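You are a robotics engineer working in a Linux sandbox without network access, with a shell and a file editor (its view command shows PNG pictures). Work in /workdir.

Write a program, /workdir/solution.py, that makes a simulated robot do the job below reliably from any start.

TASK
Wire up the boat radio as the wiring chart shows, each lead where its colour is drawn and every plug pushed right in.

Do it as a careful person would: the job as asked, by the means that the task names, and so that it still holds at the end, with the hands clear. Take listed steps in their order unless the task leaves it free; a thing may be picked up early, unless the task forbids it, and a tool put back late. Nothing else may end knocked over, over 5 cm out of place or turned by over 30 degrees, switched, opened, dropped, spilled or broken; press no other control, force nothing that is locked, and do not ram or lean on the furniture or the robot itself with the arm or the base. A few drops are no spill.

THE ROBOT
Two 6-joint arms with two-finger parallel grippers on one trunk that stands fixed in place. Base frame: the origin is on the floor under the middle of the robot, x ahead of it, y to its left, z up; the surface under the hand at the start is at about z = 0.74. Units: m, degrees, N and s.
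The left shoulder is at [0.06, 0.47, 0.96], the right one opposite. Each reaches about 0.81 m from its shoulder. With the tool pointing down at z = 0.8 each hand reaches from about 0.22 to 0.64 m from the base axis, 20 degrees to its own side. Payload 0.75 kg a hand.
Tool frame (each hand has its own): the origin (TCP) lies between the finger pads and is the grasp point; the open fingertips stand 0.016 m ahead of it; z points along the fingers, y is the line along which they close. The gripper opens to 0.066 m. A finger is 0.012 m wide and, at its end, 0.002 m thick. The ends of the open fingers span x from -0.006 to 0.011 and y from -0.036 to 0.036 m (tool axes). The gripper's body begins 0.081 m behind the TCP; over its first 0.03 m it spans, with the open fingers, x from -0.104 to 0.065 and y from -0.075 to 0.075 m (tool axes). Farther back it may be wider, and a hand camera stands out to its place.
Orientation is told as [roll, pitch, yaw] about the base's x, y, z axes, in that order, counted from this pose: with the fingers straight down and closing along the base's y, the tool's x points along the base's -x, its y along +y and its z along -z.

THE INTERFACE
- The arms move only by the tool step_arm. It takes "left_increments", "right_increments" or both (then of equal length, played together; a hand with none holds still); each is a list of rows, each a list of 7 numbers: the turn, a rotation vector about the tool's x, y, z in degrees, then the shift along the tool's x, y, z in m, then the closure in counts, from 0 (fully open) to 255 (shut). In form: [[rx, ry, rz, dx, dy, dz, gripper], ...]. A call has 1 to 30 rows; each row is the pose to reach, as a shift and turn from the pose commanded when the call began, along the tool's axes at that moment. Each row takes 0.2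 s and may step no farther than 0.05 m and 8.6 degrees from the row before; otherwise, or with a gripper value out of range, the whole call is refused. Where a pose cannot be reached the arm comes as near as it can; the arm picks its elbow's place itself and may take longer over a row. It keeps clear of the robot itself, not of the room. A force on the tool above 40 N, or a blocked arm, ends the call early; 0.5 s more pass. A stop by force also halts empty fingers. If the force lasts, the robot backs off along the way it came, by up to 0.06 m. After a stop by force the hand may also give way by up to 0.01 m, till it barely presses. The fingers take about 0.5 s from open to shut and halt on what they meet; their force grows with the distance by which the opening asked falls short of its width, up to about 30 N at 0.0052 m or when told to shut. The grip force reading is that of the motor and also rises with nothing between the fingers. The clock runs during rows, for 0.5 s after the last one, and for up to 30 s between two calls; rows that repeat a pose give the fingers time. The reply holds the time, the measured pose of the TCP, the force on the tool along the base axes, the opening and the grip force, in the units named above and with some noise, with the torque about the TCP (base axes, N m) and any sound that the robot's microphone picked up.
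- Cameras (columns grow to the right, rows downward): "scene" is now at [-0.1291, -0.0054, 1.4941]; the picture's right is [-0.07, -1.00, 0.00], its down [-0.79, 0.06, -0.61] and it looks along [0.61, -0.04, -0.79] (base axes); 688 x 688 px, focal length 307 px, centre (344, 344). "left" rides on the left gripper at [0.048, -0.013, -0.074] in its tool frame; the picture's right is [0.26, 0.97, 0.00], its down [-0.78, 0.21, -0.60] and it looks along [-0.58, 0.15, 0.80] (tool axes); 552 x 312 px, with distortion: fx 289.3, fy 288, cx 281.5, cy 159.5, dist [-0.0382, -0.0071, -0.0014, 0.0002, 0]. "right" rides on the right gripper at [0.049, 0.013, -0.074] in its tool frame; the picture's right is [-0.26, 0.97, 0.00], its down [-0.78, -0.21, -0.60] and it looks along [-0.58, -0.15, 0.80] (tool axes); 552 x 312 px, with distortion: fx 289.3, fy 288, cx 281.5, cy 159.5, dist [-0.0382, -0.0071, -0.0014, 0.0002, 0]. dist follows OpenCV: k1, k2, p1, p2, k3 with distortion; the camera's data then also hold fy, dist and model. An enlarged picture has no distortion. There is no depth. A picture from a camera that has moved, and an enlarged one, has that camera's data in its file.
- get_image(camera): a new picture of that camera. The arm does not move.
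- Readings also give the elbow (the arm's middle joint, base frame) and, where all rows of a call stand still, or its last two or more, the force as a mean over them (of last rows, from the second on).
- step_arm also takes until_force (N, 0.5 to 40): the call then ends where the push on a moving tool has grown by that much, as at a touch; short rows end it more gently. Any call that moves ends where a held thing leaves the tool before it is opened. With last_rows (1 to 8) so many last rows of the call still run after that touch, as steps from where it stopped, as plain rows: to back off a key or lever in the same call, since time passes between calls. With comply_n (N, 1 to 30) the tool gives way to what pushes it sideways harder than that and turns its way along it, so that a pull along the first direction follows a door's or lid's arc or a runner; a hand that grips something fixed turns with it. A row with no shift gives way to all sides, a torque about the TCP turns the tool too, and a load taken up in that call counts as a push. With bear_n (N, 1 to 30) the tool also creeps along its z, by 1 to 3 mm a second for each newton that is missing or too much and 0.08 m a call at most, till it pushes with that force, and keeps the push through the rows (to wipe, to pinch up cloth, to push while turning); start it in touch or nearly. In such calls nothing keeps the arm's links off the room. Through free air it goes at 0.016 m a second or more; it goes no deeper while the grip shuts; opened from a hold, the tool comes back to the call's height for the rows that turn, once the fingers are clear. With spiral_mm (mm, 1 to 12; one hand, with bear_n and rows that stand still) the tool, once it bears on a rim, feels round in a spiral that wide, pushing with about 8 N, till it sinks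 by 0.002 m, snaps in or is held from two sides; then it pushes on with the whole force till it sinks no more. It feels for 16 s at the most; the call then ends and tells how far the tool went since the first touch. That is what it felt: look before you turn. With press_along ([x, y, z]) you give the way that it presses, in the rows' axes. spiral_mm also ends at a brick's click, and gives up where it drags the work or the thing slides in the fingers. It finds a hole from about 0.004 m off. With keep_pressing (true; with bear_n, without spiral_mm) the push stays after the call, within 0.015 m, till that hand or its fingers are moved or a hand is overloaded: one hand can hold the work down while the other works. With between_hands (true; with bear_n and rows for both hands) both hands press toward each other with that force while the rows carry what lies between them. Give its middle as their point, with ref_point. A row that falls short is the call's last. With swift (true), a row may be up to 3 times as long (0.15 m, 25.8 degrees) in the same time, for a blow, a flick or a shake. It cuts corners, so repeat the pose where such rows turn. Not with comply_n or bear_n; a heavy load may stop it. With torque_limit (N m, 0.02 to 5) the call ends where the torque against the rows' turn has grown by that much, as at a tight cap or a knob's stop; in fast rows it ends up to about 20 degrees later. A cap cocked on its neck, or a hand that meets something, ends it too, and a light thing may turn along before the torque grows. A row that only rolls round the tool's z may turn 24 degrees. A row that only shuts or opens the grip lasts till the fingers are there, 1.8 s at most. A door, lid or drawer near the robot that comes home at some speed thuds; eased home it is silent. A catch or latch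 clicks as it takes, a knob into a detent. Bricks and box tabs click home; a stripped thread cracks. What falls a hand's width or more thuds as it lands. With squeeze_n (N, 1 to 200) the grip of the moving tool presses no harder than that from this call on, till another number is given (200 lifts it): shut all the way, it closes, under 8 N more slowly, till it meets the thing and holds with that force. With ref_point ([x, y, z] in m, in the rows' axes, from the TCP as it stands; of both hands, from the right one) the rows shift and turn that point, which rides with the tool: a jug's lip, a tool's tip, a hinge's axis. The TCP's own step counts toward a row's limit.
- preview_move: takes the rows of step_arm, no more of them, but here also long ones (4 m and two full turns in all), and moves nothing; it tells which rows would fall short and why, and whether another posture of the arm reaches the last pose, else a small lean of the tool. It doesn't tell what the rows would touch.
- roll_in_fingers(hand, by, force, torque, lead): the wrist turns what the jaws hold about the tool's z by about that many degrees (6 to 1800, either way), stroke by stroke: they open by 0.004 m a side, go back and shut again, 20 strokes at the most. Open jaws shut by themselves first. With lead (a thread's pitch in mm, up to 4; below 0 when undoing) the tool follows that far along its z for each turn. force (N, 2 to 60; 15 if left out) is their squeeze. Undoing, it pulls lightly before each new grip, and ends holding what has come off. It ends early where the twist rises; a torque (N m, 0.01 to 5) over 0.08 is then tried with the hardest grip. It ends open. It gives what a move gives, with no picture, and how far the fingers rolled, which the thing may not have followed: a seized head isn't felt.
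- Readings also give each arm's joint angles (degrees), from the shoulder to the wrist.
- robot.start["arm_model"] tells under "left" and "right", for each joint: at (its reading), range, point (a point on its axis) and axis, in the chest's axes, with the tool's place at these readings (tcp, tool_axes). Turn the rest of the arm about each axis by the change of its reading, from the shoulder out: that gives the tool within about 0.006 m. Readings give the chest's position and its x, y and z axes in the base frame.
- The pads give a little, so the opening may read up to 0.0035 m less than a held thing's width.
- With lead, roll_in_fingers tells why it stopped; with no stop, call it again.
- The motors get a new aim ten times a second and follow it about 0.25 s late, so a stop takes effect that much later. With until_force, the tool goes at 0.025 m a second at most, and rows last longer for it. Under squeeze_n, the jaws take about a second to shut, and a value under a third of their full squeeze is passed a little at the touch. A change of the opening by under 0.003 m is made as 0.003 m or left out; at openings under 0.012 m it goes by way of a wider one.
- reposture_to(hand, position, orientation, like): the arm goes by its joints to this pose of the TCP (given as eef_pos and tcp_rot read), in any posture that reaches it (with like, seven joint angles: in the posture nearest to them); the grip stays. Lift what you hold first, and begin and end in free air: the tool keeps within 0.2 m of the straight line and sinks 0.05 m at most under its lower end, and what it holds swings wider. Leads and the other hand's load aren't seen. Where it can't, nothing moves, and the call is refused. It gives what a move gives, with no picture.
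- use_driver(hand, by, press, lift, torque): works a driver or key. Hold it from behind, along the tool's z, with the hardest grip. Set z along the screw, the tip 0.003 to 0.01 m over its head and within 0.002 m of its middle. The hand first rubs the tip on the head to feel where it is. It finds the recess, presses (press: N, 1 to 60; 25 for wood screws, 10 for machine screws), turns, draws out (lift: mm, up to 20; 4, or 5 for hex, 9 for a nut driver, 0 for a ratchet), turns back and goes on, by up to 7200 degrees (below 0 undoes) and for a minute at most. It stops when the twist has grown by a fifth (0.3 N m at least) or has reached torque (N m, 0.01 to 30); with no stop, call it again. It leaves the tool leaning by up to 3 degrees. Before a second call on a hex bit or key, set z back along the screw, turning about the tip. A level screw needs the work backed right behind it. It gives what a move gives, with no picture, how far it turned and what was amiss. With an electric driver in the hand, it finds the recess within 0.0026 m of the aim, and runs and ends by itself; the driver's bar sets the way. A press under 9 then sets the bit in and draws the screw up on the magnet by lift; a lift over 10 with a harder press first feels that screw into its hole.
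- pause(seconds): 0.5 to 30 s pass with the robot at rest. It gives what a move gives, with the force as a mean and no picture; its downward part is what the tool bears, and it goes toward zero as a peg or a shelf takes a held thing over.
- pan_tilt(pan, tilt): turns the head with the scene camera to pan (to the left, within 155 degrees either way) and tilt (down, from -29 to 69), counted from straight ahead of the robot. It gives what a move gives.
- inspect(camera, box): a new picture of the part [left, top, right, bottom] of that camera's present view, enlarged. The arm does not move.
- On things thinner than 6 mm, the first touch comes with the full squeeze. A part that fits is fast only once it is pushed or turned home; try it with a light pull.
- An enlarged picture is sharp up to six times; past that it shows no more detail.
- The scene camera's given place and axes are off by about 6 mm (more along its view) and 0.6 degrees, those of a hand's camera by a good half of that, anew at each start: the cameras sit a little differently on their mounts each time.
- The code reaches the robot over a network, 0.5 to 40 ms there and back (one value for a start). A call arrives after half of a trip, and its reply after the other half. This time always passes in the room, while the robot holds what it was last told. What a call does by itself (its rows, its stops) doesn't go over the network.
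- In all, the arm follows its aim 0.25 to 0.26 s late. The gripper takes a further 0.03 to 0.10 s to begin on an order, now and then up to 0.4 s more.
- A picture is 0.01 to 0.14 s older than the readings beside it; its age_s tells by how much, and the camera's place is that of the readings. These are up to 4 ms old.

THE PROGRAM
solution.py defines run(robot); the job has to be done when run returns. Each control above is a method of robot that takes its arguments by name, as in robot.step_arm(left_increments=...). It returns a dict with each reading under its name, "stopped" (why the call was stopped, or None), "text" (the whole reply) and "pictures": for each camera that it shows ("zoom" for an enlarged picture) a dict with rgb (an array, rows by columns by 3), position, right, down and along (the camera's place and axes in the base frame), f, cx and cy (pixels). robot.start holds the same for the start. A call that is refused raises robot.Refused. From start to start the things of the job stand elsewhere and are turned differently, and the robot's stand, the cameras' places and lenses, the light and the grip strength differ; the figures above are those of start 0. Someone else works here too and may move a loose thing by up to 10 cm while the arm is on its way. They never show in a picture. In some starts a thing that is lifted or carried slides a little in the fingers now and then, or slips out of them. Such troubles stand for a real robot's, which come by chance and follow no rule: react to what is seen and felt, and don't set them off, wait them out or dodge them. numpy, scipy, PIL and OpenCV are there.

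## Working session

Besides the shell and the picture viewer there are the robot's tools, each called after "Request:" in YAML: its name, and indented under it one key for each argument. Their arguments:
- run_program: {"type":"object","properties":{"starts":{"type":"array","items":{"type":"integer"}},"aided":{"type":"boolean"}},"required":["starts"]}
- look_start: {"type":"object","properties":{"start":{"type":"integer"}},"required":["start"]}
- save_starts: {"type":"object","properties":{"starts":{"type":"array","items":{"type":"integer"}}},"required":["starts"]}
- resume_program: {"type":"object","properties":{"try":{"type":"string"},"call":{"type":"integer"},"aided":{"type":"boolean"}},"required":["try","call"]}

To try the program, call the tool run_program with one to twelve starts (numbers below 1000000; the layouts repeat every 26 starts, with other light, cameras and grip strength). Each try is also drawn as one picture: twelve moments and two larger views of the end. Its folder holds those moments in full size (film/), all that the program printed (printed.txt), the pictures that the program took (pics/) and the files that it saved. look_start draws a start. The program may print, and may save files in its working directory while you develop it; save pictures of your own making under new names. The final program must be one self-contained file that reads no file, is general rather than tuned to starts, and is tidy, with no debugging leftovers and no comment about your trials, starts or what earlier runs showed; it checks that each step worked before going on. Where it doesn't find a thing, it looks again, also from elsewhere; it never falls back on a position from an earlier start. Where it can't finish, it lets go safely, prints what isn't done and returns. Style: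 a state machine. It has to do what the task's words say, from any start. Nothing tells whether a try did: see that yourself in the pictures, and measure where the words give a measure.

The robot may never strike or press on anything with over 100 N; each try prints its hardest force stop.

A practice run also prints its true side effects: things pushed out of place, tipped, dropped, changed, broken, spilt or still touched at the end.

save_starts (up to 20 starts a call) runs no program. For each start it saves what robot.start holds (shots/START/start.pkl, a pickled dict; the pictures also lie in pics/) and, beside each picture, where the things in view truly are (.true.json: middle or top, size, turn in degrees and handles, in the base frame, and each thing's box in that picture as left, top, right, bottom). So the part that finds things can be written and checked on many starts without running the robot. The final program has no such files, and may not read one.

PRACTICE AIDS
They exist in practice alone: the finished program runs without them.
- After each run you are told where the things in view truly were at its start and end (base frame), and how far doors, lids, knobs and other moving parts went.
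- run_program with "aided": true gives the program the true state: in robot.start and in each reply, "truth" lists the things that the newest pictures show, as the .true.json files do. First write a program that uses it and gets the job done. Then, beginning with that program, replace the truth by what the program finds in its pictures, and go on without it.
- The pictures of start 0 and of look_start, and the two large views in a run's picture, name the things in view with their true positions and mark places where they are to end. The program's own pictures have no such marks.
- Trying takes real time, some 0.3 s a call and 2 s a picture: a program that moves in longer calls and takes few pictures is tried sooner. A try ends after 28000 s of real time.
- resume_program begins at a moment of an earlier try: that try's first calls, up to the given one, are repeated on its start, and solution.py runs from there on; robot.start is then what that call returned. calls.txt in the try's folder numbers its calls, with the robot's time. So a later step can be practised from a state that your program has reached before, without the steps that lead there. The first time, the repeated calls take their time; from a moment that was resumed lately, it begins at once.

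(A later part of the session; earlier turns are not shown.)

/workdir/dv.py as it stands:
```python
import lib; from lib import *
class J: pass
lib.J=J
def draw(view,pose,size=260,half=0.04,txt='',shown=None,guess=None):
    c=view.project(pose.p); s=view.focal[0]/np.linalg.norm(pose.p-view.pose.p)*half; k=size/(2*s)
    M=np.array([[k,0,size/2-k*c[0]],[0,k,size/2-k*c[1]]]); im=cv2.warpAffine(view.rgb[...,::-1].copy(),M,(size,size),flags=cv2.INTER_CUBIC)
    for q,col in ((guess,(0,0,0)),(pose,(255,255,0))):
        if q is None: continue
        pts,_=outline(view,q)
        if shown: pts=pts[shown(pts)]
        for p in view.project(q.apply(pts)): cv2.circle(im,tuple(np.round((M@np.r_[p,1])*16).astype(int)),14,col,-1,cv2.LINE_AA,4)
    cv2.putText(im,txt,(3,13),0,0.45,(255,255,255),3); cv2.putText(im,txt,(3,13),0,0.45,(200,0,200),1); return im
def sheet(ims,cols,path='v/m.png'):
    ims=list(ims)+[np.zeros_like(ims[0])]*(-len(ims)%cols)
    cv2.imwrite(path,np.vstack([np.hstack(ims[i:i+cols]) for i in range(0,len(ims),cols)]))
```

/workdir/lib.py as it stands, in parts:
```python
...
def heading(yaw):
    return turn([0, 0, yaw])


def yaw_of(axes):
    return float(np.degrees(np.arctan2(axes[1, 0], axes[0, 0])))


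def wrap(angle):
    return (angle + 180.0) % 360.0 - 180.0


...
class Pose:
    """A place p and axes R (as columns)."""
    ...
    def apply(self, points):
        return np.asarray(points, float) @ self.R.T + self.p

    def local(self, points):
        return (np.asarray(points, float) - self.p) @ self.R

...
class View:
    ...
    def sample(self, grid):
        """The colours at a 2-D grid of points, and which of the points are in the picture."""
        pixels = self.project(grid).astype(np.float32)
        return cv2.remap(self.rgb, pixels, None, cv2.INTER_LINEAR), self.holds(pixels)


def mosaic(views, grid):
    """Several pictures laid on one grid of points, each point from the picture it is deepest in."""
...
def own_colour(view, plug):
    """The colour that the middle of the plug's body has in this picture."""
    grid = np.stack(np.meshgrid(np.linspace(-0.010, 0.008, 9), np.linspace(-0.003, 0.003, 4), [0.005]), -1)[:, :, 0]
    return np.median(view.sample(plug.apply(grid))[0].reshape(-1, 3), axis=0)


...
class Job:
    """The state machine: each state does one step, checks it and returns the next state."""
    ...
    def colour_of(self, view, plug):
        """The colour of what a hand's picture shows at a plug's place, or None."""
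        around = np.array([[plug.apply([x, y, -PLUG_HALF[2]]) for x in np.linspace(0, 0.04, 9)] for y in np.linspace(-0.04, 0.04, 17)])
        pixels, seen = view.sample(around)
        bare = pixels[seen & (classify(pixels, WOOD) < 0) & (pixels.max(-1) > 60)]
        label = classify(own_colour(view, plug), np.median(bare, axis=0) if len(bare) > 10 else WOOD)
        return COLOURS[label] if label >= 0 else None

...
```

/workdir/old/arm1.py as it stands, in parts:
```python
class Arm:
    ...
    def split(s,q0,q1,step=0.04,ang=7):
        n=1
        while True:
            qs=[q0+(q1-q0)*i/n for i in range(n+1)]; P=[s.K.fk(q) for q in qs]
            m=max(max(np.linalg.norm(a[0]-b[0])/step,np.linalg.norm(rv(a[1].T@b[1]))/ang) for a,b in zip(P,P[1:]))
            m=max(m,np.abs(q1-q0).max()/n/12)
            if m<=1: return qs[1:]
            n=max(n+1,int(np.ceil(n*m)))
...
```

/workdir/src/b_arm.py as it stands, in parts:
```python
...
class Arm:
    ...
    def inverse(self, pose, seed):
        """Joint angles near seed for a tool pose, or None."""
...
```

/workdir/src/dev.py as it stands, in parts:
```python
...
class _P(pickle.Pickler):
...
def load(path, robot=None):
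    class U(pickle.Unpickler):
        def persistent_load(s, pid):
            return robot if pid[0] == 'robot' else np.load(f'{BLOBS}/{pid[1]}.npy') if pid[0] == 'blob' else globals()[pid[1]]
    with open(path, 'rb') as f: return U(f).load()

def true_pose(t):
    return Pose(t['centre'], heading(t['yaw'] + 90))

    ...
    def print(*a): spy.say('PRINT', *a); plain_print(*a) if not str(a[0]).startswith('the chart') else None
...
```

```bash
cd /workdir; for r in $(ls -d runs/* | tail -2); do echo $r; grep -v -e '  fit' -e locate -e 'line_up' -e ' enter' -e push_home -e let_go -e 'survey' -e 'shove' $r/trace.txt | cut -c1-200; done
```

```text
runs/020_start0
   0    0.0 clear_view 
   4    6.0 read_chart 
  15   10.1 PRINT the chart shows, from left to right: yellow, yellow, red, red, green, white, blue, green, white, blue
  15   10.1 find_sockets 
  21   12.0 calibrate 
  47   56.6   frame [522.7   0.  780. ] 0.67 [[519.1, 301.4, 780.2], [522.9, -18.0, 780.1], [527.5, -414.6, 779.7]]
  50   56.6   gaps {} loose yyrrggwwbb cpu 1.4
  50   56.6   true []
  50   56.6 take 0.1 red [0.442 0.047] yaw-31 left lean30 land0.0 -> S3
  82  107.6   gaps {3: 0.1} loose yyrggwwbb cpu 1.3
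  82  107.6   true [(0.03, 0.0)]
  82  107.6 take 0.4 white [ 0.493 -0.387] yaw-23 right lean30 land0.0 -> S8
 115  157.3   gaps {3: 0.0, 8: -1.1} loose yyrggwbb cpu 1.3
 115  157.3   true [(0.03, 0.0), (-0.33, 0.0)]
 115  157.3 take 0.4 red [ 0.392 -0.036] yaw-12 left lean30 land0.0 -> S2
 118  164.2 PRINT take: the red plug is not where it was
 118  164.2 recover 
 124  171.0   gaps {3: 0.1, 8: -1.1} loose yyrggwbb cpu 4.0
 124  171.0   true [(0.03, 0.0), (-0.33, 0.0)]
 124  171.0 take 2.1 red [ 0.391 -0.036] yaw-12 left lean25 land0.0 -> S2
 127  180.5 PRINT take: the red plug is not where it was
 127  180.5 recover 
 133  187.3   gaps {3: 0.1, 8: -1.1} loose yyrggwbb cpu 4.0
 133  187.3   true [(0.03, 0.0), (-0.33, 0.0)]
 133  187.3 take 2.3 green [0.461 0.285] yaw-9 left lean35 land0.0 -> S4
 166  241.7   gaps {3: 0.6, 4: 0.0, 8: -1.1} loose yyrgwbb cpu 4.5
 166  241.7   true [(0.03, 0.0), (-0.02, 0.0), (-0.33, 0.0)]
 166  241.7 take 3.2 green [0.406 0.198] yaw49 left lean20 land0.0 -> [ 0.36 -0.07] yaw-29
 174  256.5 lay_down 
 185  273.0   gaps {3: 0.6, 4: 0.1, 8: -1.1} loose yyrgwbb cpu 5.7
 185  273.0   true [(0.03, 0.0), (-0.02, 0.0), (-0.33, 0.0)]
 185  273.0 take 3.7 yellow [ 0.455 -0.114] yaw15 right lean20 land0.0 -> [ 0.3  -0.07] yaw1
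 193  289.0 lay_down 
 204  303.2   gaps {3: 0.5, 4: 0.1, 8: -1.1} loose yyrgwbb cpu 1.2
 204  303.2   true [(0.03, 0.0), (-0.02, 0.0), (-0.33, 0.0)]
 204  303.2 take 0.3 blue [ 0.379 -0.124] yaw-6 right lean30 land0.0 -> S6
 236  351.4   gaps {3: 0.5, 4: 0.2, 6: -0.1, 8: -1.1} loose yyrgwb cpu 4.6
 236  351.4   true [(0.03, 0.0), (-0.02, 0.0), (-0.13, 0.0), (-0.33, 0.0)]
 236  351.4 take 2.5 yellow [ 0.478 -0.207] yaw12 right lean40 land0.0 -> [0.3  0.15] yaw31
 243  365.8 lay_down 
 254  382.4   gaps {3: 0.5, 4: 0.2, 6: 0.1, 8: -1.1} loose yyrgwb cpu 1.2
 254  382.4   true [(0.03, 0.0), (-0.02, 0.0), (-0.13, 0.0), (-0.33, 0.0)]
 254  382.4 take 0.4 yellow [0.304 0.153] yaw35 left lean30 land0.0 -> S1
 284  427.5   gaps {1: 1.0, 3: 0.5, 4: 0.2, 6: -0.2, 8: -1.1} loose yrgwb cpu 1.3
 284  427.5   true [(0.19, 0.0), (0.03, 0.0), (-0.02, 0.0), (-0.13, 0.0), (-0.33, 0.0)]
 284  427.5 take 0.7 yellow [0.335 0.121] yaw-138 left lean30 land0.0 -> S0
 287  436.1 PRINT take: the yellow plug is not where it was
 287  436.1 recover 
 293  444.7   gaps {1: 0.9, 3: 0.5, 4: 0.1, 6: -0.1, 8: -1.0} loose yrgwb cpu 1.2
 293  444.7   true [(0.19, 0.0), (0.03, 0.0), (-0.02, 0.0), (-0.13, 0.0), (-0.33, 0.0)]
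 293  444.7 take 1.4 blue [ 0.372 -0.221] yaw-16 right lean30 land0.0 -> S9
 318  484.9 STOP stopped in row 4 (right hand): the force on the tool passed its limit at 56 N (the readings are from after the stop); the commanded pose is now the measured one
 325  493.2   gaps {1: 0.9, 3: 0.5, 4: 0.0, 6: 0.0, 8: -0.9, 9: -0.1} loose yrgw cpu 1.3
 325  493.2   true [(0.19, 0.0), (0.03, 0.0), (-0.02, 0.0), (-0.13, 0.0), (-0.33, 0.0), (-0.42, 0.0)]
 325  493.2 take 1.0 white [ 0.456 -0.475] yaw-23 right lean35 land0.0 -> S5
 359  549.8   gaps {1: 0.9, 3: 0.5, 4: 0.1, 5: -0.5, 6: -0.2, 8: -0.7, 9: -0.0} loose yrg cpu 1.1
 359  549.8   true [(0.19, 0.0), (0.03, 0.0), (-0.02, 0.0), (-0.08, 0.0), (-0.13, 0.0), (-0.33, 0.0), (-0.42, 0.0)]
 359  549.8 take 2.4 yellow [0.335 0.121] yaw-138 left lean25 land0.0 -> S0
 362  558.2 PRINT take: the yellow plug is not where it was
 362  558.2 recover 
 368  566.9   gaps {1: 1.0, 3: 0.6, 4: 0.0, 5: -0.6, 6: -0.3, 8: -0.7, 9: -0.0} loose yrg cpu 2.1
 368  566.9   true [(0.19, 0.0), (0.03, 0.0), (-0.02, 0.0), (-0.08, 0.0), (-0.13, 0.0), (-0.33, 0.0), (-0.42, 0.0)]
 368  566.9 take 4.1 yellow [0.335 0.121] yaw-138 left lean35 land0.0 -> S0
 371  576.3 PRINT take: the yellow plug is not where it was
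 371  576.3 recover 
 377  584.9   gaps {1: 1.0, 3: 0.5, 4: 0.1, 5: -0.6, 6: -0.3, 8: -0.7, 9: -0.0} loose yrg cpu 4.9
 377  584.9   true [(0.19, 0.0), (0.03, 0.0), (-0.02, 0.0), (-0.08, 0.0), (-0.13, 0.0), (-0.33, 0.0), (-0.42, 0.0)]
 377  584.9 take 5.2 red [ 0.398 -0.049] yaw-19 left lean20 land0.0 -> [0.44 0.1 ] yaw31
 380  595.5 PRINT take: the red plug is not where it was
 380  595.5 recover 
 386  602.4   gaps {1: 1.0, 3: 0.5, 4: 0.1, 5: -0.6, 6: -0.3, 8: -0.8, 9: -0.0} loose yrg cpu 6.4
 386  602.4   true [(0.19, 0.0), (0.03, 0.0), (-0.02, 0.0), (-0.08, 0.0), (-0.13, 0.0), (-0.33, 0.0), (-0.42, 0.0)]
 386  602.4 take 6.1 red [ 0.398 -0.049] yaw-20 left lean40 land0.0 -> [0.44 0.1 ] yaw31
 389  614.3 PRINT take: the red plug is not where it was
 389  614.3 recover 
 395  621.1   gaps {1: 1.0, 3: 0.5, 4: 0.1, 5: -0.6, 6: -0.3, 8: -0.8, 9: -0.0} loose yrg cpu 6.8
 395  621.1   true [(0.19, 0.0), (0.03, 0.0), (-0.02, 0.0), (-0.08, 0.0), (-0.13, 0.0), (-0.33, 0.0), (-0.42, 0.0)]
 395  621.1 take 6.7 red [ 0.398 -0.049] yaw-20 right lean20 land0.0 -> [ 0.3  -0.07] yaw1
 398  633.0 PRINT take: the red plug is not where it was
 398  633.0 recover 
 404  639.5   gaps {1: 0.9, 3: 0.5, 4: 0.2, 5: -0.5, 6: -0.1, 8: -0.7, 9: -0.0} loose yrg cpu 8.8
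 404  639.5   true [(0.19, 0.0), (0.03, 0.0), (-0.02, 0.0), (-0.08, 0.0), (-0.13, 0.0), (-0.33, 0.0), (-0.42, 0.0)]
runs/020_start2
   0    0.0 clear_view 
   4    5.6 read_chart 
   7    6.7 PRINT the chart shows, from left to right: yellow, yellow, red, red, green, white, blue, green, white, blue
   7    6.7 find_sockets 
  13    8.1 calibrate 
  39   52.8   frame [516.2   0.  780. ] -0.06 [[516.5, 294.2, 780.0], [516.2, -24.6, 780.0], [515.8, -421.0, 780.0]]
  42   52.8   gaps {} loose yyrrggwwbb cpu 1.4
  42   52.8   true []
  42   52.8 take 0.1 blue [ 0.461 -0.168] yaw-12 right lean30 land0.0 -> S6
  74  101.9   gaps {6: 0.0} loose yyrrggwwb cpu 1.4
  74  101.9   true [(-0.13, 0.0)]
  74  101.9 take 0.2 red [0.398 0.092] yaw21 left lean30 land0.0 -> S2
 105  150.1   gaps {2: 0.4, 6: 0.0} loose yyrggwwb cpu 1.3
 105  150.1   true [(0.12, 0.0), (-0.13, 0.0)]
 105  150.1 take 0.6 white [ 0.371 -0.309] yaw-5 right lean25 land0.0 -> S8
 137  198.4   gaps {2: 0.5, 6: 0.1, 8: -0.4} loose yyrggwb cpu 1.2
 137  198.4   true [(0.12, 0.0), (-0.13, 0.0), (-0.33, 0.0)]
 137  198.4 take 1.3 blue [ 0.425 -0.254] yaw-14 right lean35 land0.0 -> S9
 160  236.7 STOP stopped in row 4 (right hand): the force on the tool passed its limit at 57 N (the readings are from after the stop); the commanded pose is now the measured one
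 168  247.7   gaps {2: 0.6, 6: 0.1, 8: -0.2, 9: 0.1} loose yyrggw cpu 1.1
 168  247.7   true [(0.12, 0.0), (-0.13, 0.0), (-0.33, 0.0), (-0.42, 0.0)]
 168  247.7 take 0.8 white [ 0.366 -0.408] yaw-28 right lean30 land0.0 -> S5
 202  302.1   gaps {2: 0.6, 5: -0.4, 6: 0.1, 8: 0.1, 9: 0.2} loose yyrgg cpu 1.7
 202  302.1   true [(0.12, 0.0), (-0.08, 0.0), (-0.13, 0.0), (-0.33, 0.0), (-0.42, 0.0)]
 202  302.1 take 2.0 yellow [0.364 0.008] yaw51 right lean20 land0.0 -> [ 0.3 -0. ] yaw-0
 210  314.4 lay_down 
 221  329.6   gaps {2: 0.3, 5: -0.4, 6: 0.3, 8: 0.0, 9: 0.2} loose yyrgg cpu 1.2
 221  329.6   true [(0.12, 0.0), (-0.08, 0.0), (-0.13, 0.0), (-0.33, 0.0), (-0.42, 0.0)]
 221  329.6 take 1.5 red [0.361 0.181] yaw22 left lean30 land-0.012 -> S3
 252  375.7   gaps {2: 0.6, 3: 0.1, 5: -0.4, 6: 0.1, 8: -0.0, 9: 0.2} loose yygg cpu 1.2
 252  375.7   true [(0.12, 0.0), (0.03, 0.0), (-0.08, 0.0), (-0.13, 0.0), (-0.33, 0.0), (-0.42, 0.0)]
 252  375.7 take 0.9 green [0.434 0.187] yaw12 left lean35 land0.0 -> S4
 282  418.9   gaps {2: 0.6, 3: 0.2, 4: 0.8, 5: -0.4, 6: 0.2, 8: 0.0, 9: 0.1} loose yyg cpu 1.1
 282  418.9   true [(0.12, 0.0), (0.03, 0.0), (-0.02, 0.0), (-0.08, 0.0), (-0.13, 0.0), (-0.33, 0.0), (-0.42, 0.0)]
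 282  418.9 take 1.0 yellow [0.304 0.   ] yaw45 left lean30 land0.0 -> S1
 307  459.3 STOP stopped in row 8 (left hand): the force on the tool passed its limit at 52 N (the readings are from after the stop); the commanded pose is now the measured one
 314  468.0   gaps {1: 0.9, 2: 0.7, 3: 0.1, 4: 0.8, 5: -0.4, 6: 0.0, 8: 0.0, 9: 0.2} loose yg cpu 1.5
 314  468.0   true [(0.19, 0.0), (0.12, 0.0), (0.03, 0.0), (-0.02, 0.0), (-0.08, 0.0), (-0.13, 0.0), (-0.33, 0.0), (-0.42, 0.0)]
 314  468.0 take 1.9 green [0.412 0.259] yaw75 left lean20 land0.0 -> [ 0.38 -0.03] yaw-0
 324  482.8 lay_down 
 335  499.0   gaps {1: 1.2, 2: 0.6, 3: 0.2, 4: 0.9, 5: -0.4, 6: -0.1, 8: -0.0, 9: 0.1} loose yg cpu 1.3
 335  499.0   true [(0.19, 0.0), (0.12, 0.0), (0.03, 0.0), (-0.02, 0.0), (-0.08, 0.0), (-0.13, 0.0), (-0.33, 0.0), (-0.42, 0.0)]
 335  499.0 take 6.0 green [0.418 0.   ] yaw12 right lean30 land-0.036 -> S7
 338  505.6 PRINT take: the green plug is not where it was
 338  505.6 recover 
 344  512.2   gaps {1: 1.3, 2: 0.6, 3: 0.1, 4: 0.9, 5: -0.4, 6: 0.1, 8: 0.0, 9: 0.2} loose yg cpu 1.8
 344  512.2   true [(0.19, 0.0), (0.12, 0.0), (0.03, 0.0), (-0.02, 0.0), (-0.08, 0.0), (-0.13, 0.0), (-0.33, 0.0), (-0.42, 0.0)]
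 344  512.2 take 7.7 green [0.418 0.   ] yaw12 right lean25 land-0.036 -> S7
 347  519.2 PRINT take: the green plug is not where it was
 347  519.2 recover 
 353  525.8   gaps {1: 1.2, 2: 0.6, 3: 0.2, 4: 0.9, 5: -0.4, 6: 0.0, 8: 0.0, 9: 0.2} loose yg cpu 2.1
 353  525.8   true [(0.19, 0.0), (0.12, 0.0), (0.03, 0.0), (-0.02, 0.0), (-0.08, 0.0), (-0.13, 0.0), (-0.33, 0.0), (-0.42, 0.0)]
 353  525.8 take 9.2 green [0.418 0.   ] yaw12 right lean35 land-0.036 -> S7
 361  539.5 PRINT take: the green plug is not in the fingers
 361  539.5 recover 
 368  547.4   gaps {1: 1.1, 2: 0.7, 3: 0.2, 4: 0.9, 5: -0.4, 6: 0.2, 8: 0.0, 9: 0.2} loose yg cpu 1.4
 368  547.4   true [(0.19, 0.0), (0.12, 0.0), (0.03, 0.0), (-0.02, 0.0), (-0.08, 0.0), (-0.13, 0.0), (-0.33, 0.0), (-0.42, 0.0)]
 368  547.4 take 8.2 green [0.445 0.014] yaw36 right lean30 land0.0 -> S7
 371  554.1 PRINT take: the green plug is not where it was
 371  554.1 recover 
 377  560.7   gaps {1: 1.2, 2: 0.7, 3: 0.2, 4: 0.9, 5: -0.4, 6: 0.2, 8: 0.0, 9: 0.3} loose yg cpu 1.9
 377  560.7   true [(0.19, 0.0), (0.12, 0.0), (0.03, 0.0), (-0.02, 0.0), (-0.08, 0.0), (-0.13, 0.0), (-0.33, 0.0), (-0.42, 0.0)]
 377  560.7 take 9.9 green [0.445 0.014] yaw36 right lean25 land0.0 -> S7
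 380  568.0 PRINT take: the green plug is not where it was
 380  568.0 recover 
 386  574.6   gaps {1: 0.1, 2: 0.6, 3: 0.2, 4: 0.9, 5: -0.4, 6: 0.2, 8: 0.0, 9: 0.2} loose yg cpu 2.1
 386  574.6   true [(0.19, 0.0), (0.12, 0.0), (0.03, 0.0), (-0.02, 0.0), (-0.08, 0.0), (-0.13, 0.0), (-0.33, 0.0), (-0.42, 0.0)]
 386  574.6 take 11.4 green [0.445 0.014] yaw36 right lean35 land0.0 -> S7
 389  582.1 PRINT take: the green plug is not where it was
 389  582.1 recover 
 395  588.7   gaps {1: 1.2, 2: 0.6, 3: 0.3, 4: 0.9, 5: -0.4, 6: 0.3, 8: 0.0, 9: 0.2} loose yg cpu 2.9
 395  588.7   true [(0.19, 0.0), (0.12, 0.0), (0.03, 0.0), (-0.02, 0.0), (-0.08, 0.0), (-0.13, 0.0), (-0.33, 0.0), (-0.42, 0.0)]
 395  588.7 take 15.0 green [0.445 0.015] yaw34 right lean30 land0.0 -> S7
 398  596.9 PRINT take: the green plug is not where it was
 398  596.9 recover 
 404  603.6   gaps {1: 1.2, 2: 0.7, 3: 0.2, 4: 1.0, 5: -0.4, 6: 0.3, 8: 0.0, 9: 0.2} loose yg cpu 3.5
 404  603.6   true [(0.19, 0.0), (0.12, 0.0), (0.03, 0.0), (-0.02, 0.0), (-0.08, 0.0), (-0.13, 0.0), (-0.33, 0.0), (-0.42, 0.0)]
 404  603.6 take 16.4 green [0.445 0.014] yaw36 right lean25 land0.0 -> S7
 430  647.5 STOP stopped in row 4 (right hand): the force on the tool passed its limit at 52 N (the readings are from after the stop); the commanded pose is now the measured one
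 437  654.8   gaps {1: 1.9, 2: 0.7, 3: 0.2, 4: 1.0, 5: -0.4, 6: 0.1, 7: 0.7, 8: 0.1, 9: 0.2} loose y cpu 1.0
 437  654.8   true [(0.19, 1.0), (0.12, 0.0), (0.03, 0.0), (-0.02, 0.0), (-0.08, 0.0), (-0.13, 0.0), (-0.23, 0.0), (-0.33, 0.0), (-0.42, 0.0)]
```

```bash
cd /workdir && grep -e shove -e STOP -e ' take ' -e locate runs/020_start0/trace.txt | grep -v -e 'shove 0 N' | cut -c1-100 | awk '/ take /{l=$0;next}{if(l)print l; l=""; print}' | cut -c6- ; cat > t10.py <<'EOF'
from dv import *
import sys
ims=[]
for r in sys.argv[1:]:
    log,notes=load(r+'/log.pkl')
    for n in notes:
        if n['kind']=='fit' and n['state']=='take' and n['hold'] is None:
            ims.append(draw(n['view'],n['plug'],size=200,half=0.045,txt=f"{n['n']} {n['share']:.2f} {Job.colour_of(None,n['view'],n['plug'])}",guess=n['guess']))
sheet(ims,8)
EOF
python3 t10.py runs/020_start0 runs/020_start2
```

```text
  56.6 take 0.1 red [0.442 0.047] yaw-31 left lean30 land0.0 -> S3
  74.1   locate 4 shift [0.2 0.3 0.4]
  82.6   shove 10 N at [ 6.   0.1 -0.8] F [-16.   8.   1.] w 15.0
  85.2   shove 17 N at [11.   0.7 -0.7] F [-18.   5.  -2.] w 15.0
  87.7   shove 20 N at [13.1  0.4 -1.3] F [-24.   6.  -1.] w 15.0
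  90.3   shove 20 N at [14.6  0.6 -1.7] F [-27.   9.   1.] w 15.0
  92.8   shove 20 N at [16.   0.6 -2.1] F [-27.   9.   1.] w 15.0
  95.4   shove 20 N at [17.1  0.3 -2.5] F [-28.  10.   1.] w 15.0
  98.0   shove 20 N at [17.2  0.3 -2.6] F [-29.  11.   2.] w 15.0
 107.6 take 0.4 white [ 0.493 -0.387] yaw-23 right lean30 land0.0 -> S8
 124.1   locate 1 shift [-0.2 -0.4 -0.4]
 135.3   shove 10 N at [ 6.8 -0.9  0.2] F [-8.  2.  0.] w 15.0
 137.8   shove 17 N at [11.6 -0.5 -0.6] F [-10.   3.  -2.] w 15.0
 140.4   shove 24 N at [14.1 -0.3 -2.2] F [-21.   2.  -0.] w 15.0
 143.0   shove 30 N at [18.7 -0.3 -2.4] F [-21.   3.  -3.] w 15.0
 145.5   shove 30 N at [22.2 -0.1 -2.9] F [-25.   2.  -1.] w 15.0
 148.1   shove 30 N at [22.4  0.1 -3.2] F [-32.   1.   4.] w 15.0
 187.3 take 2.3 green [0.461 0.285] yaw-9 left lean35 land0.0 -> S4
 210.4   locate 3 shift [-0.9  0.   0.2]
 221.6   shove 10 N at [8.  0.3 0.7] F [-13.   7.  -0.] w 14.7
 224.2   shove 17 N at [12.8  0.5 -0. ] F [-18.   5.  -2.] w 15.0
 226.7   shove 18 N at [13.6  0.6 -0.7] F [-27.  13.   2.] w 15.0
 229.3   shove 18 N at [14.6  0.6 -1.3] F [-27.  12.   2.] w 15.0
 231.8   shove 18 N at [14.9  0.8 -1.5] F [-27.  13.   3.] w 15.0
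 303.2 take 0.3 blue [ 0.379 -0.124] yaw-6 right lean30 land0.0 -> S6
 317.8   locate 0 shift [ 0. -0.  0.]
 328.9   shove 10 N at [ 6.9 -0.6 -1.4] F [-6.  4. -0.] w 15.0
 331.5   shove 17 N at [11.6 -0.2 -1.4] F [-7.  8. -4.] w 15.0
 334.1   shove 24 N at [13.8  0.3 -2. ] F [-18.   6.  -1.] w 15.0
 336.6   shove 26 N at [16.7  0.5 -2.6] F [-19.   6.  -2.] w 15.0
 339.2   shove 26 N at [18.4  0.7 -3.2] F [-18.   7.  -3.] w 15.0
 341.8   shove 26 N at [18.4  0.8 -3.4] F [-21.   5.  -2.] w 15.0
 382.4 take 0.4 yellow [0.304 0.153] yaw35 left lean30 land0.0 -> S1
 398.6   locate 3 shift [0.9 0.4 0. ]
 408.7   shove 10 N at [ 6.8 -0.7  1.3] F [-15.   5.   3.] w 15.0
 411.2   shove 17 N at [10.3 -0.3  0.7] F [-19.   3.   0.] w 15.0
 413.8   shove 24 N at [14.8 -0.3 -0.4] F [-25.   3.  -2.] w 15.0
 416.3   shove 30 N at [18.4 -0.3 -0.3] F [-28.   2.  -5.] w 15.0
 418.9   shove 30 N at [18.6 -0.4 -0.6] F [-37.   6.   2.] w 15.0
 444.7 take 1.4 blue [ 0.372 -0.221] yaw-16 right lean30 land0.0 -> S9
 461.9   locate 5 shift [ 0.4 -0.1 -0.6]
 473.5   shove 10 N at [ 7.2 -0.1  0.5] F [-6.  2. -3.] w 15.0
 476.0   shove 17 N at [12.3  0.2  0.5] F [-9.  3. -5.] w 15.0
 478.6   shove 24 N at [15.2  0.4 -1.6] F [-19.   3.  -4.] w 15.0
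 481.1   shove 30 N at [19.3  0.2 -2.2] F [-20.   3.  -6.] w 15.0
 483.7   shove 30 N at [21.6  0.4 -2.4] F [-24.   4.  -3.] w 15.0
 484.9 STOP stopped in row 4 (right hand): the force on the tool passed its limit at 56 N (the 
 484.9   shove 30 N at [21.2 -0.3 -2.1] F [-6. -0.  8.] w 15.0
 493.2 take 1.0 white [ 0.456 -0.475] yaw-23 right lean35 land0.0 -> S5
 513.4   locate 1 shift [-0.1 -0.1 -0.3]
 524.6   shove 10 N at [ 6.6 -1.   0.7] F [-4.  7. -1.] w 15.0
 527.2   shove 17 N at [10.7 -0.4  0.2] F [-6. 11. -3.] w 14.7
 529.7   shove 23 N at [12.2  0.2 -1.3] F [-14.   9.  -1.] w 15.0
 532.3   shove 23 N at [13.5  0.4 -1.6] F [-17.   7.  -1.] w 15.0
 534.9   shove 23 N at [14.5  0.3 -1.9] F [-15.   9.  -3.] w 15.0
 537.4   shove 23 N at [15.2  0.4 -2. ] F [-17.   6.  -0.] w 15.0
 540.0   shove 23 N at [16.5  0.4 -2.3] F [-13.   9.  -2.] w 15.0
```

View /workdir/v/m.png

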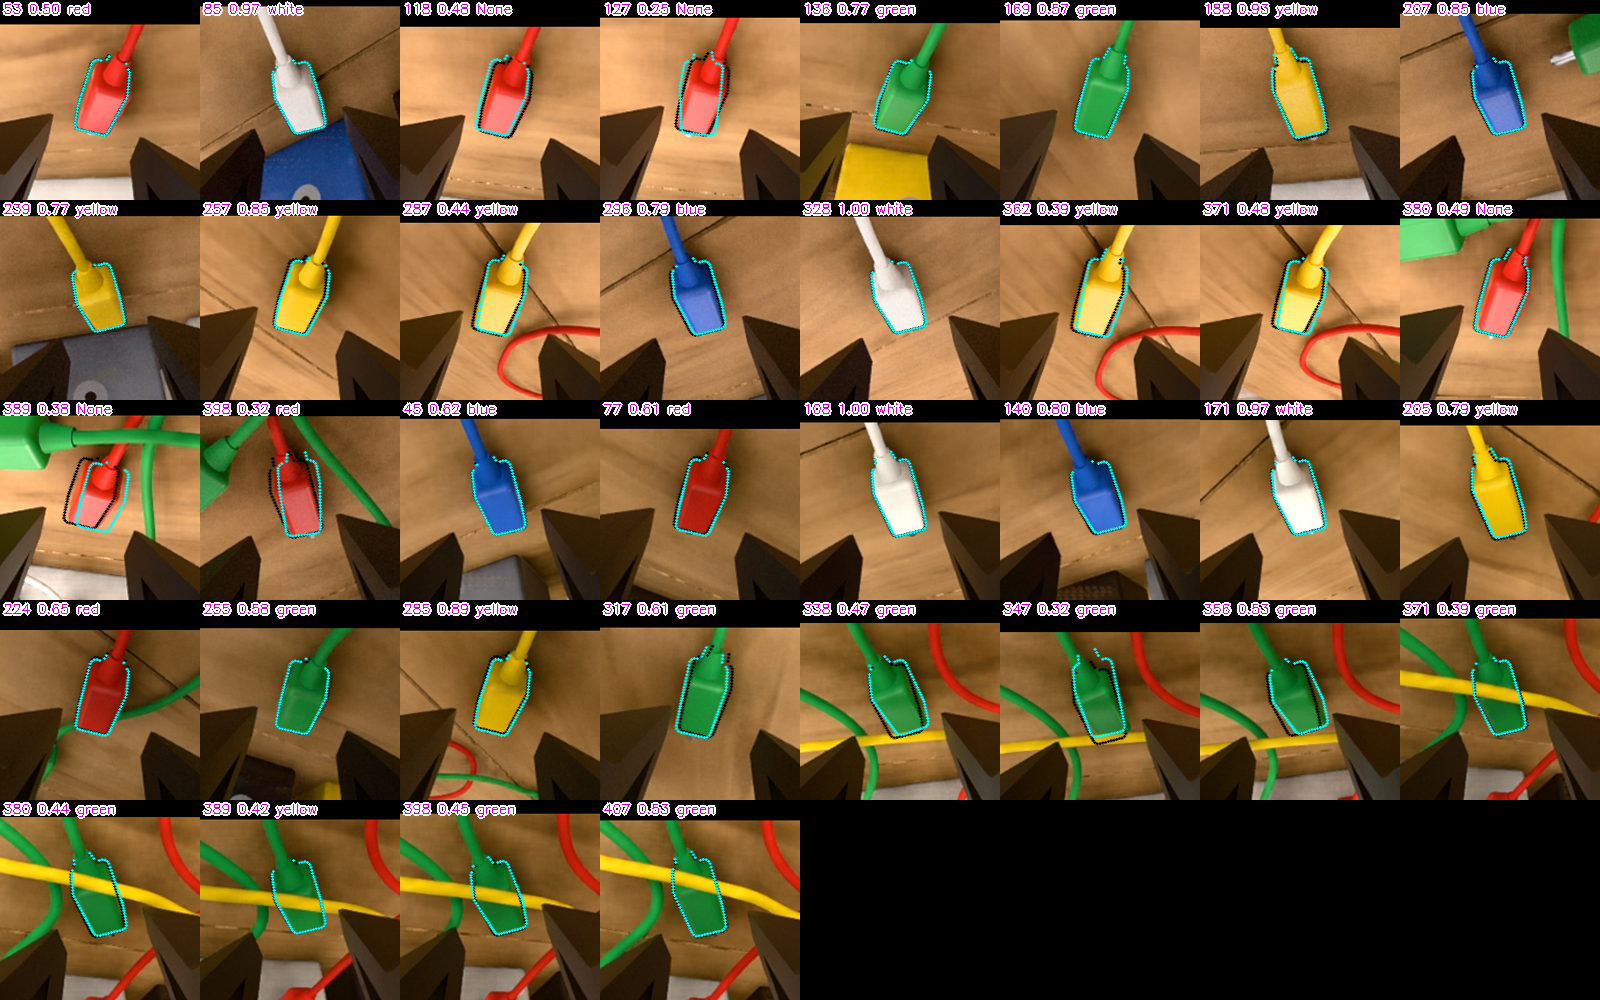

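```bash
cd /workdir && cat > maps.py <<'EOF'
from dv import *
import sys,glob
r=glob.glob('runs/'+sys.argv[1]+'*')[0]; log,notes=load(r+'/log.pkl')
step=float(sys.argv[2]) if len(sys.argv)>2 else 0.002
xs,ys=np.meshgrid(np.arange(0.55,0.2,-step),np.arange(0.48,-0.58,-step),indexing='ij'); grid=np.stack([xs,ys,np.full_like(xs,0.748)],-1)
takes={int(l.split()[0]):l.split('take')[1].strip() for l in open(r+'/trace.txt') if ' take ' in l}
ims=[]; last=None; want=[int(a) for a in sys.argv[3:]]
for n in notes:
    if n['kind']=='survey' and (not want or n['n'] in want):
        im=mosaic(n['views'],grid)[0][...,::-1].copy()
        if not want and last is not None and (np.abs(im.astype(int)-last).max(-1)>50).sum()<30: continue
        last=im.copy(); txt=f"{n['n']} "+takes.get(n['n'],'')
        cv2.putText(im,txt,(3,im.shape[0]-4),0,0.4,(0,0,0),3); cv2.putText(im,txt,(3,im.shape[0]-4),0,0.4,(255,255,255),1); ims.append(im)
sheet(ims,max(1,int(1600/ims[0].shape[1])))
EOF
python3 maps.py 020_start2; cp v/m.png v/m2.png; python3 maps.py 020_start0
```

```text
(no output)
```

View /workdir/v/m2.png

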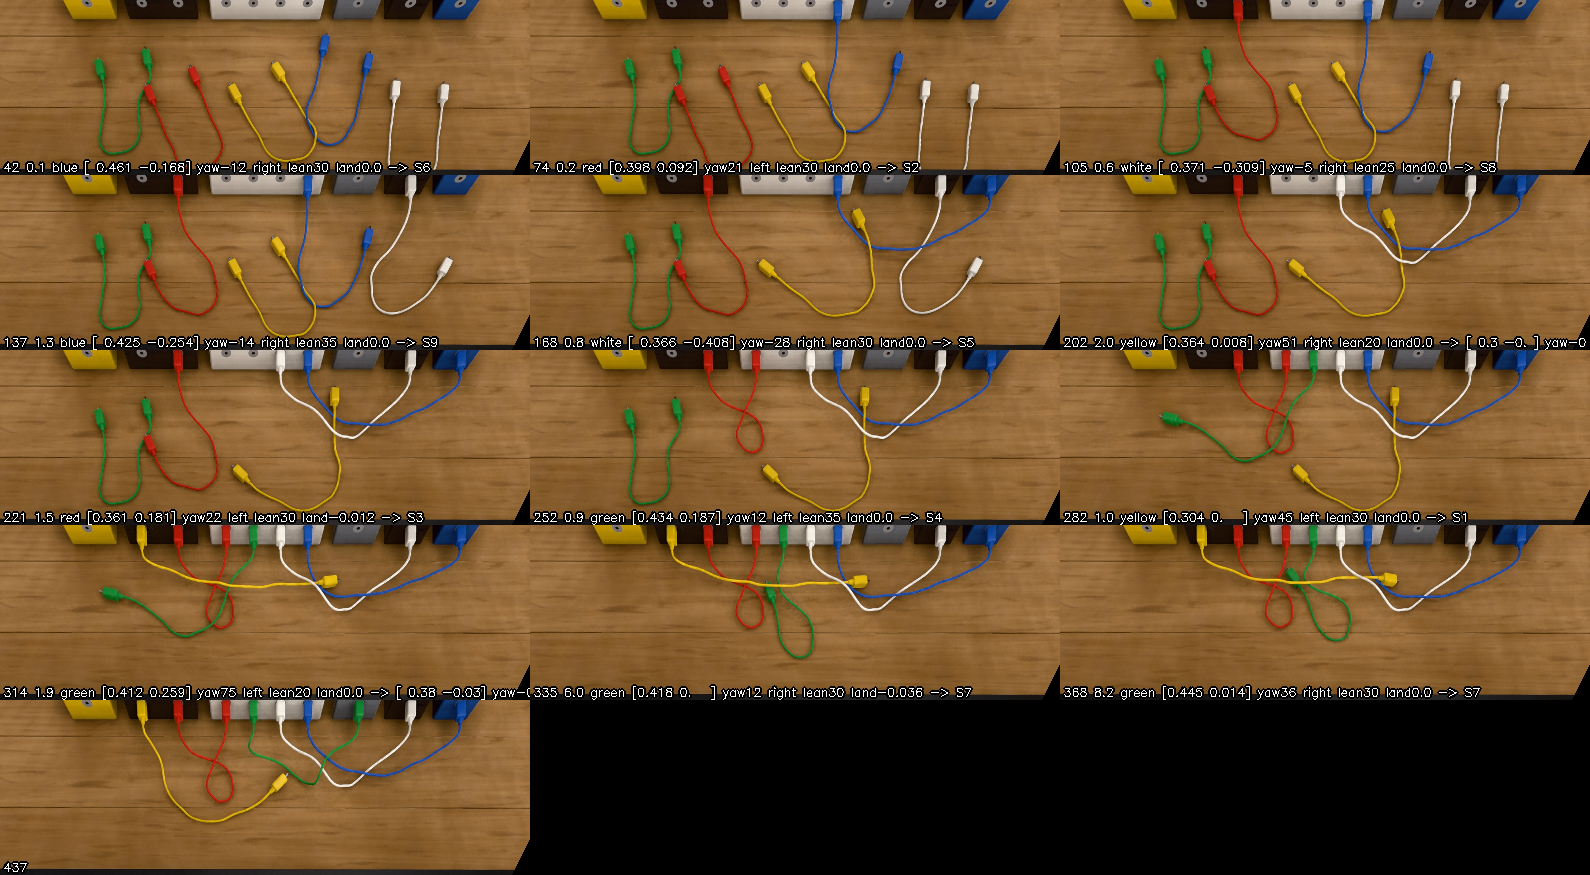

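View /workdir/v/m.png

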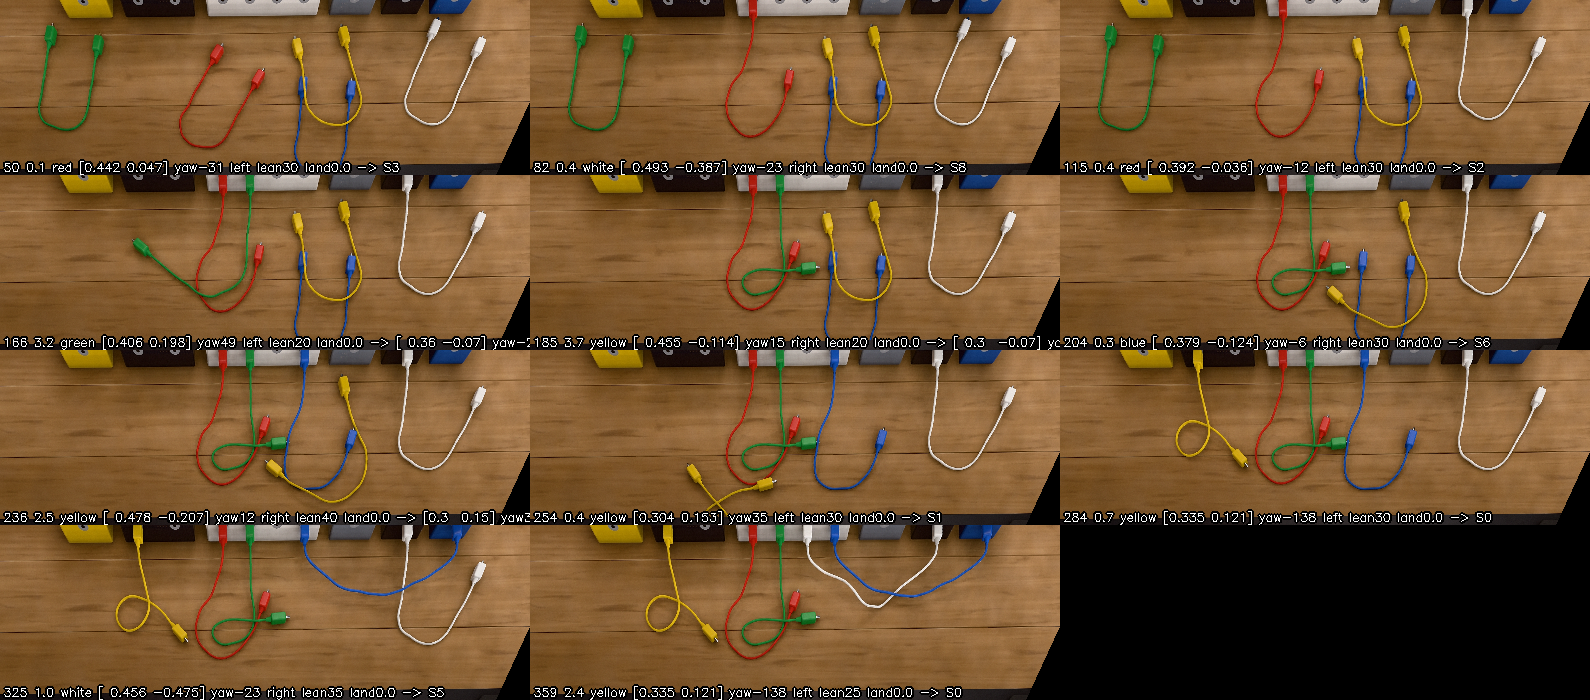

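```bash
cd /workdir && cat > ev.py <<'EOF'
from dv import *
import sys,glob
TRUE_Y=np.array([.295,.19,.12,.028,-.024,-.0765,-.1283,-.225,-.325,-.42])
def gauge(r):
    ck=sorted(glob.glob(r+'/ck_*.pkl'),key=lambda f:int(f.split('_')[-1][:-4])); job=load(ck[0]); P=job.panel
    R=heading(-yaw_of(P.frame.R)); true=np.c_[np.full(10,.52),TRUE_Y,np.full(10,.78)]
    return Pose(true.mean(0)-R@P.sockets.mean(0),R),job
def runs(args): return sorted(sum([glob.glob('runs/'+a+'*') for a in args],[]))
def err(G,plug,t):
    e=G@plug; T=true_pose(t); return np.r_[T.local(e.p)*1000, wrap(yaw_of(e.R)-yaw_of(T.R)), 90+np.degrees(np.arcsin(e.R[2,0]))-t['tilt']]
if __name__=='__main__':
    for r in runs(sys.argv[1:]):
        G,job=gauge(r); log,notes=load(r+'/log.pkl'); print(r)
        for n in notes:
            if n['kind']!='fit': continue
            v=n['view']; T=G.inverse()@true_pose(n['truth'])
            if n['hold'] is None:
                hsv=lambda c:cv2.cvtColor(np.float32(c).reshape(1,-1,3)/255,cv2.COLOR_RGB2HSV)[0]
                top=hsv(own_colour(v,n['plug']))[0]; rear=hsv(v.sample(n['plug'].apply([[[-0.015,0.004,0.006]]]))[0])[0]; wood=hsv(v.sample(n['plug'].apply([[[0.0,0.02,-0.008]]]))[0])[0]
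                print(f"\n{n['n']:4d} {n['colour']:6s} {n['side'][0]} top %3.0f %.2f %.2f rear %3.0f %.2f %.2f wood %3.0f %.2f %.2f"%(*top,*rear,*wood),'g',err(G,n['guess'],n['truth'])[:2].round(1),end=' ')
            print('|%.2f'%n['share'],err(G,n['plug'],n['truth'])[:3].round(1),end=' ')
        print()
EOF
python3 ev.py 020 | sed 's/  */ /g'
```

```text
runs/020_start0

 53 red l top 3 0.54 1.00 rear 6 0.96 0.71 wood 31 0.67 0.53 g [ 0.3 -1.2] |0.50 [ 0.5 -1.1 -0. ] |0.27 [ 2.9 0.7 -1.9] |0.92 [ 1. 1.3 -0.6] |0.79 [ 1.6 0.3 -0.5] 
 85 white r top 18 0.06 0.90 rear 22 0.10 0.87 wood 31 0.66 0.47 g [ 0.7 -0. ] |0.97 [ 0.7 0. -0.1] |0.98 [ 1.6 -1. -0.9] |0.98 [ 1.8 -1.3 -0.3] |1.00 [ 1.4 -1.4 -0.9] 
 118 red l top 3 0.50 1.00 rear 7 0.97 0.72 wood 29 0.55 0.79 g [-0.1 0.5] |0.48 [-0.9 -1.3 -0. ] 
 127 red l top 3 0.48 1.00 rear 6 0.95 0.81 wood 29 0.59 0.74 g [-1.1 0.3] |0.25 [-0.5 0.3 -0. ] 
 136 green l top 123 0.51 0.68 rear 134 0.81 0.53 wood 30 0.68 0.53 g [0.6 0.6] |0.77 [-0.1 0.4 -0.1] |0.81 [-0.5 0.2 0.4] |0.89 [ 1.1 1.3 -0.9] |0.89 [ 1.8 0.6 -1. ] 
 169 green l top 133 0.75 0.65 rear 135 0.79 0.56 wood 31 0.62 0.59 g [0.6 0.6] |0.57 [ 0.6 0.9 -0.3] |0.85 [ 0.9 0. -0.1] 
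 188 yellow r top 43 0.68 0.94 rear 45 0.90 0.92 wood 31 0.63 0.55 g [ 0.5 -0.5] |0.93 [-0.9 -0.8 -0.1] |0.96 [ 0.2 -1.4 -0.3] 
 207 blue r top 227 0.47 0.82 rear 218 0.85 0.56 wood 30 0.58 0.59 g [ 0.2 -0.7] |0.85 [ 0.4 -0.2 -0.2] |0.82 [-0. 0.3 -0.2] |0.86 [ 1.4 -0.4 -0.8] |0.88 [ 1.5 -0.9 -1.2] 
 239 yellow r top 47 0.92 0.79 rear 45 0.86 0.91 wood 32 0.61 0.51 g [ 0. -0.4] |0.77 [-0.4 -0.5 -0.1] |0.84 [ 0.4 -0.1 -0.7] 
 257 yellow l top 47 0.86 1.00 rear 47 1.00 0.67 wood 31 0.76 0.48 g [ 0.9 -0.3] |0.85 [ 1.3 0.6 -1.1] |0.89 [ 1.6 0.8 -0.4] |0.91 [0.7 0.2 0.4] |0.89 [0.4 0.4 1.1] 
 287 yellow l top 45 0.53 1.00 rear 42 1.00 0.85 wood 30 0.55 0.82 g [ 0.4 -0.3] |0.44 [-0.4 1. -0. ] 
 296 blue r top 226 0.51 0.85 rear 218 0.86 0.53 wood 28 0.57 0.62 g [ 0.1 -0.9] |0.79 [ 0. -0. -0.2] |0.79 [ 0.4 0.6 -0.1] |0.82 [ 2.6 -1.3 -0.8] |0.83 [ 2.7 -1.7 -1.6] 
 328 white r top 26 0.06 0.98 rear 25 0.10 0.90 wood 30 0.57 0.66 g [ 0.3 -0.6] |1.00 [ 0.6 -0.4 -0.1] |0.91 [ 1.5 -0.3 -0.4] |0.92 [ 0.8 -0.3 0.3] |0.87 [ 1. -0.2 -0.6] 
 362 yellow l top 46 0.50 1.00 rear 43 0.99 0.93 wood 30 0.55 0.82 g [ 0.2 -0.3] |0.39 [-0.6 1.3 -0. ] 
 371 yellow l top 52 0.49 1.00 rear 42 1.00 0.86 wood 29 0.55 0.86 g [ 0.2 -0.4] |0.48 [-0.1 1.2 -0. ] 
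 380 red l top 4 0.50 1.00 rear 7 0.98 0.71 wood 29 0.56 0.72 g [-0.1 -1.6] |0.49 [-0.1 -1.1 -0. ] 
 389 red l top 4 0.48 1.00 rear 9 0.97 0.75 wood 128 0.57 0.75 g [-0.1 -1.6] |0.38 [ 0.7 3.7 -0. ] 
 398 red r top 3 0.58 0.84 rear 10 0.99 0.45 wood 52 0.50 0.45 g [-0.1 -1.6] |0.32 [-0.1 -0.1 -0.1] 
runs/020_start2

 45 blue r top 218 0.78 0.76 rear 218 0.82 0.70 wood 33 0.61 0.58 g [1.2 0.2] |0.62 [ 1.6 -0. -0.3] |0.83 [ 1.2 -0.2 0.2] |0.92 [ 1.3 -0.3 -0.1] |0.90 [ 1.7 0.2 -0.8] 
 77 red l top 6 0.92 0.67 rear 6 0.92 0.61 wood 33 0.72 0.44 g [ 1.1 -0. ] |0.61 [ 2.4 0.6 -0.4] |0.86 [ 2.1 0.7 -0.1] |0.43 [ 4.7 0.4 -1.9] |0.98 [ 2.1 0.9 -0.3] 
 108 white r top 41 0.09 1.00 rear 35 0.12 0.86 wood 32 0.70 0.50 g [0.6 0.4] |1.00 [0.6 0.7 0. ] |1.00 [1.2 0. 0.3] |1.00 [ 0.9 -0.2 -0.2] |1.00 [ 0.6 0.1 -0.1] 
 140 blue r top 221 0.68 0.84 rear 217 0.84 0.66 wood 32 0.65 0.58 g [ 1. -0.6] |0.80 [ 1.2 -0. -0.3] |0.85 [0.8 0.4 0.6] |0.80 [ 2. -0.2 -0.4] |0.85 [ 2.4 -0.2 -0.2] 
 171 white r top 60 0.04 1.00 rear 35 0.16 0.78 wood 32 0.66 0.59 g [ 0.7 -0.5] |0.97 [ 0.9 -0.2 0.1] |0.94 [0.4 0.3 0.5] |0.90 [ 1.2 -0.1 -0.4] |0.94 [ 1.6 -0.5 -0.1] 
 205 yellow r top 48 0.98 0.94 rear 48 1.00 0.89 wood 33 0.70 0.58 g [0.7 0.3] |0.79 [-0.3 1. -0. ] |0.83 [ 0.3 -0.2 -0.3] 
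 224 red l top 6 0.90 0.61 rear 6 0.96 0.54 wood 33 0.83 0.28 g [0.1 0.3] |0.65 [ 1.2 0.6 -0.3] |0.93 [ 2.2 -0.2 0.1] |0.98 [ 2.2 0.9 -0.3] |0.96 [ 2.6 0.7 -0.1] 
 255 green l top 133 0.78 0.48 rear 136 0.88 0.39 wood 34 0.73 0.42 g [1.3 0.3] |0.58 [ 1.6 -0. -0.2] |0.71 [ 2.5 0.1 -0.2] |0.93 [1.5 1.3 0.3] |0.93 [ 2.2 0.9 -0.5] 
 285 yellow l top 48 0.99 0.82 rear 47 1.00 0.54 wood 33 0.80 0.40 g [0.8 0.3] |0.89 [2.1 1. 0. ] |0.84 [1.4 0.7 0.7] |0.74 [1.6 0.5 0.6] |0.88 [1.5 0.3 0.1] 
 317 green l top 134 0.81 0.55 rear 133 0.82 0.52 wood 33 0.63 0.55 g [0.3 0.4] |0.61 [ 1.4 -1.2 -0.2] |0.76 [ 2.6 -0.3 -1. ] 
 338 green r top 127 0.65 0.55 rear 136 0.86 0.51 wood 8 0.94 0.76 g [ 0.5 -1.5] |0.47 [-0.8 0.4 -0.1] 
 347 green r top 127 0.63 0.51 rear 131 0.91 0.40 wood 13 0.94 0.55 g [ 0.5 -1.5] |0.32 [-4.2 0.4 -0. ] 
 356 green r top 127 0.66 0.53 rear 135 0.86 0.46 wood 8 0.95 0.71 g [ 0.5 -1.5] |0.53 [ 0.4 0.9 -0.1] 
 371 green r top 129 0.83 0.42 rear 112 0.76 0.45 wood 34 0.74 0.44 g [-0.1 -0.2] |0.39 [-0.5 -0.6 -0.1] 
 380 green r top 132 0.79 0.49 rear 53 0.94 1.00 wood 34 0.71 0.49 g [-0.1 -0.2] |0.44 [-0.5 0.5 -0.1] 
 389 green r top 65 0.83 0.52 rear 136 0.89 0.45 wood 33 0.72 0.47 g [-0.1 -0.2] |0.42 [-0.2 0. -0. ] 
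 398 green r top 128 0.81 0.44 rear 137 0.89 0.46 wood 34 0.73 0.45 g [0.1 0.4] |0.45 [-0.5 0.5 -0.2] 
 407 green r top 132 0.79 0.48 rear 51 0.96 1.00 wood 34 0.72 0.49 g [-0.1 -0.2] |0.53 [-0.6 -0.4 -0.2] |0.60 [ 1.5 0.2 -0.2] |0.75 [ 1.1 -0. 0.2] |0.77 [ 1.4 -0.4 0.1] 
```

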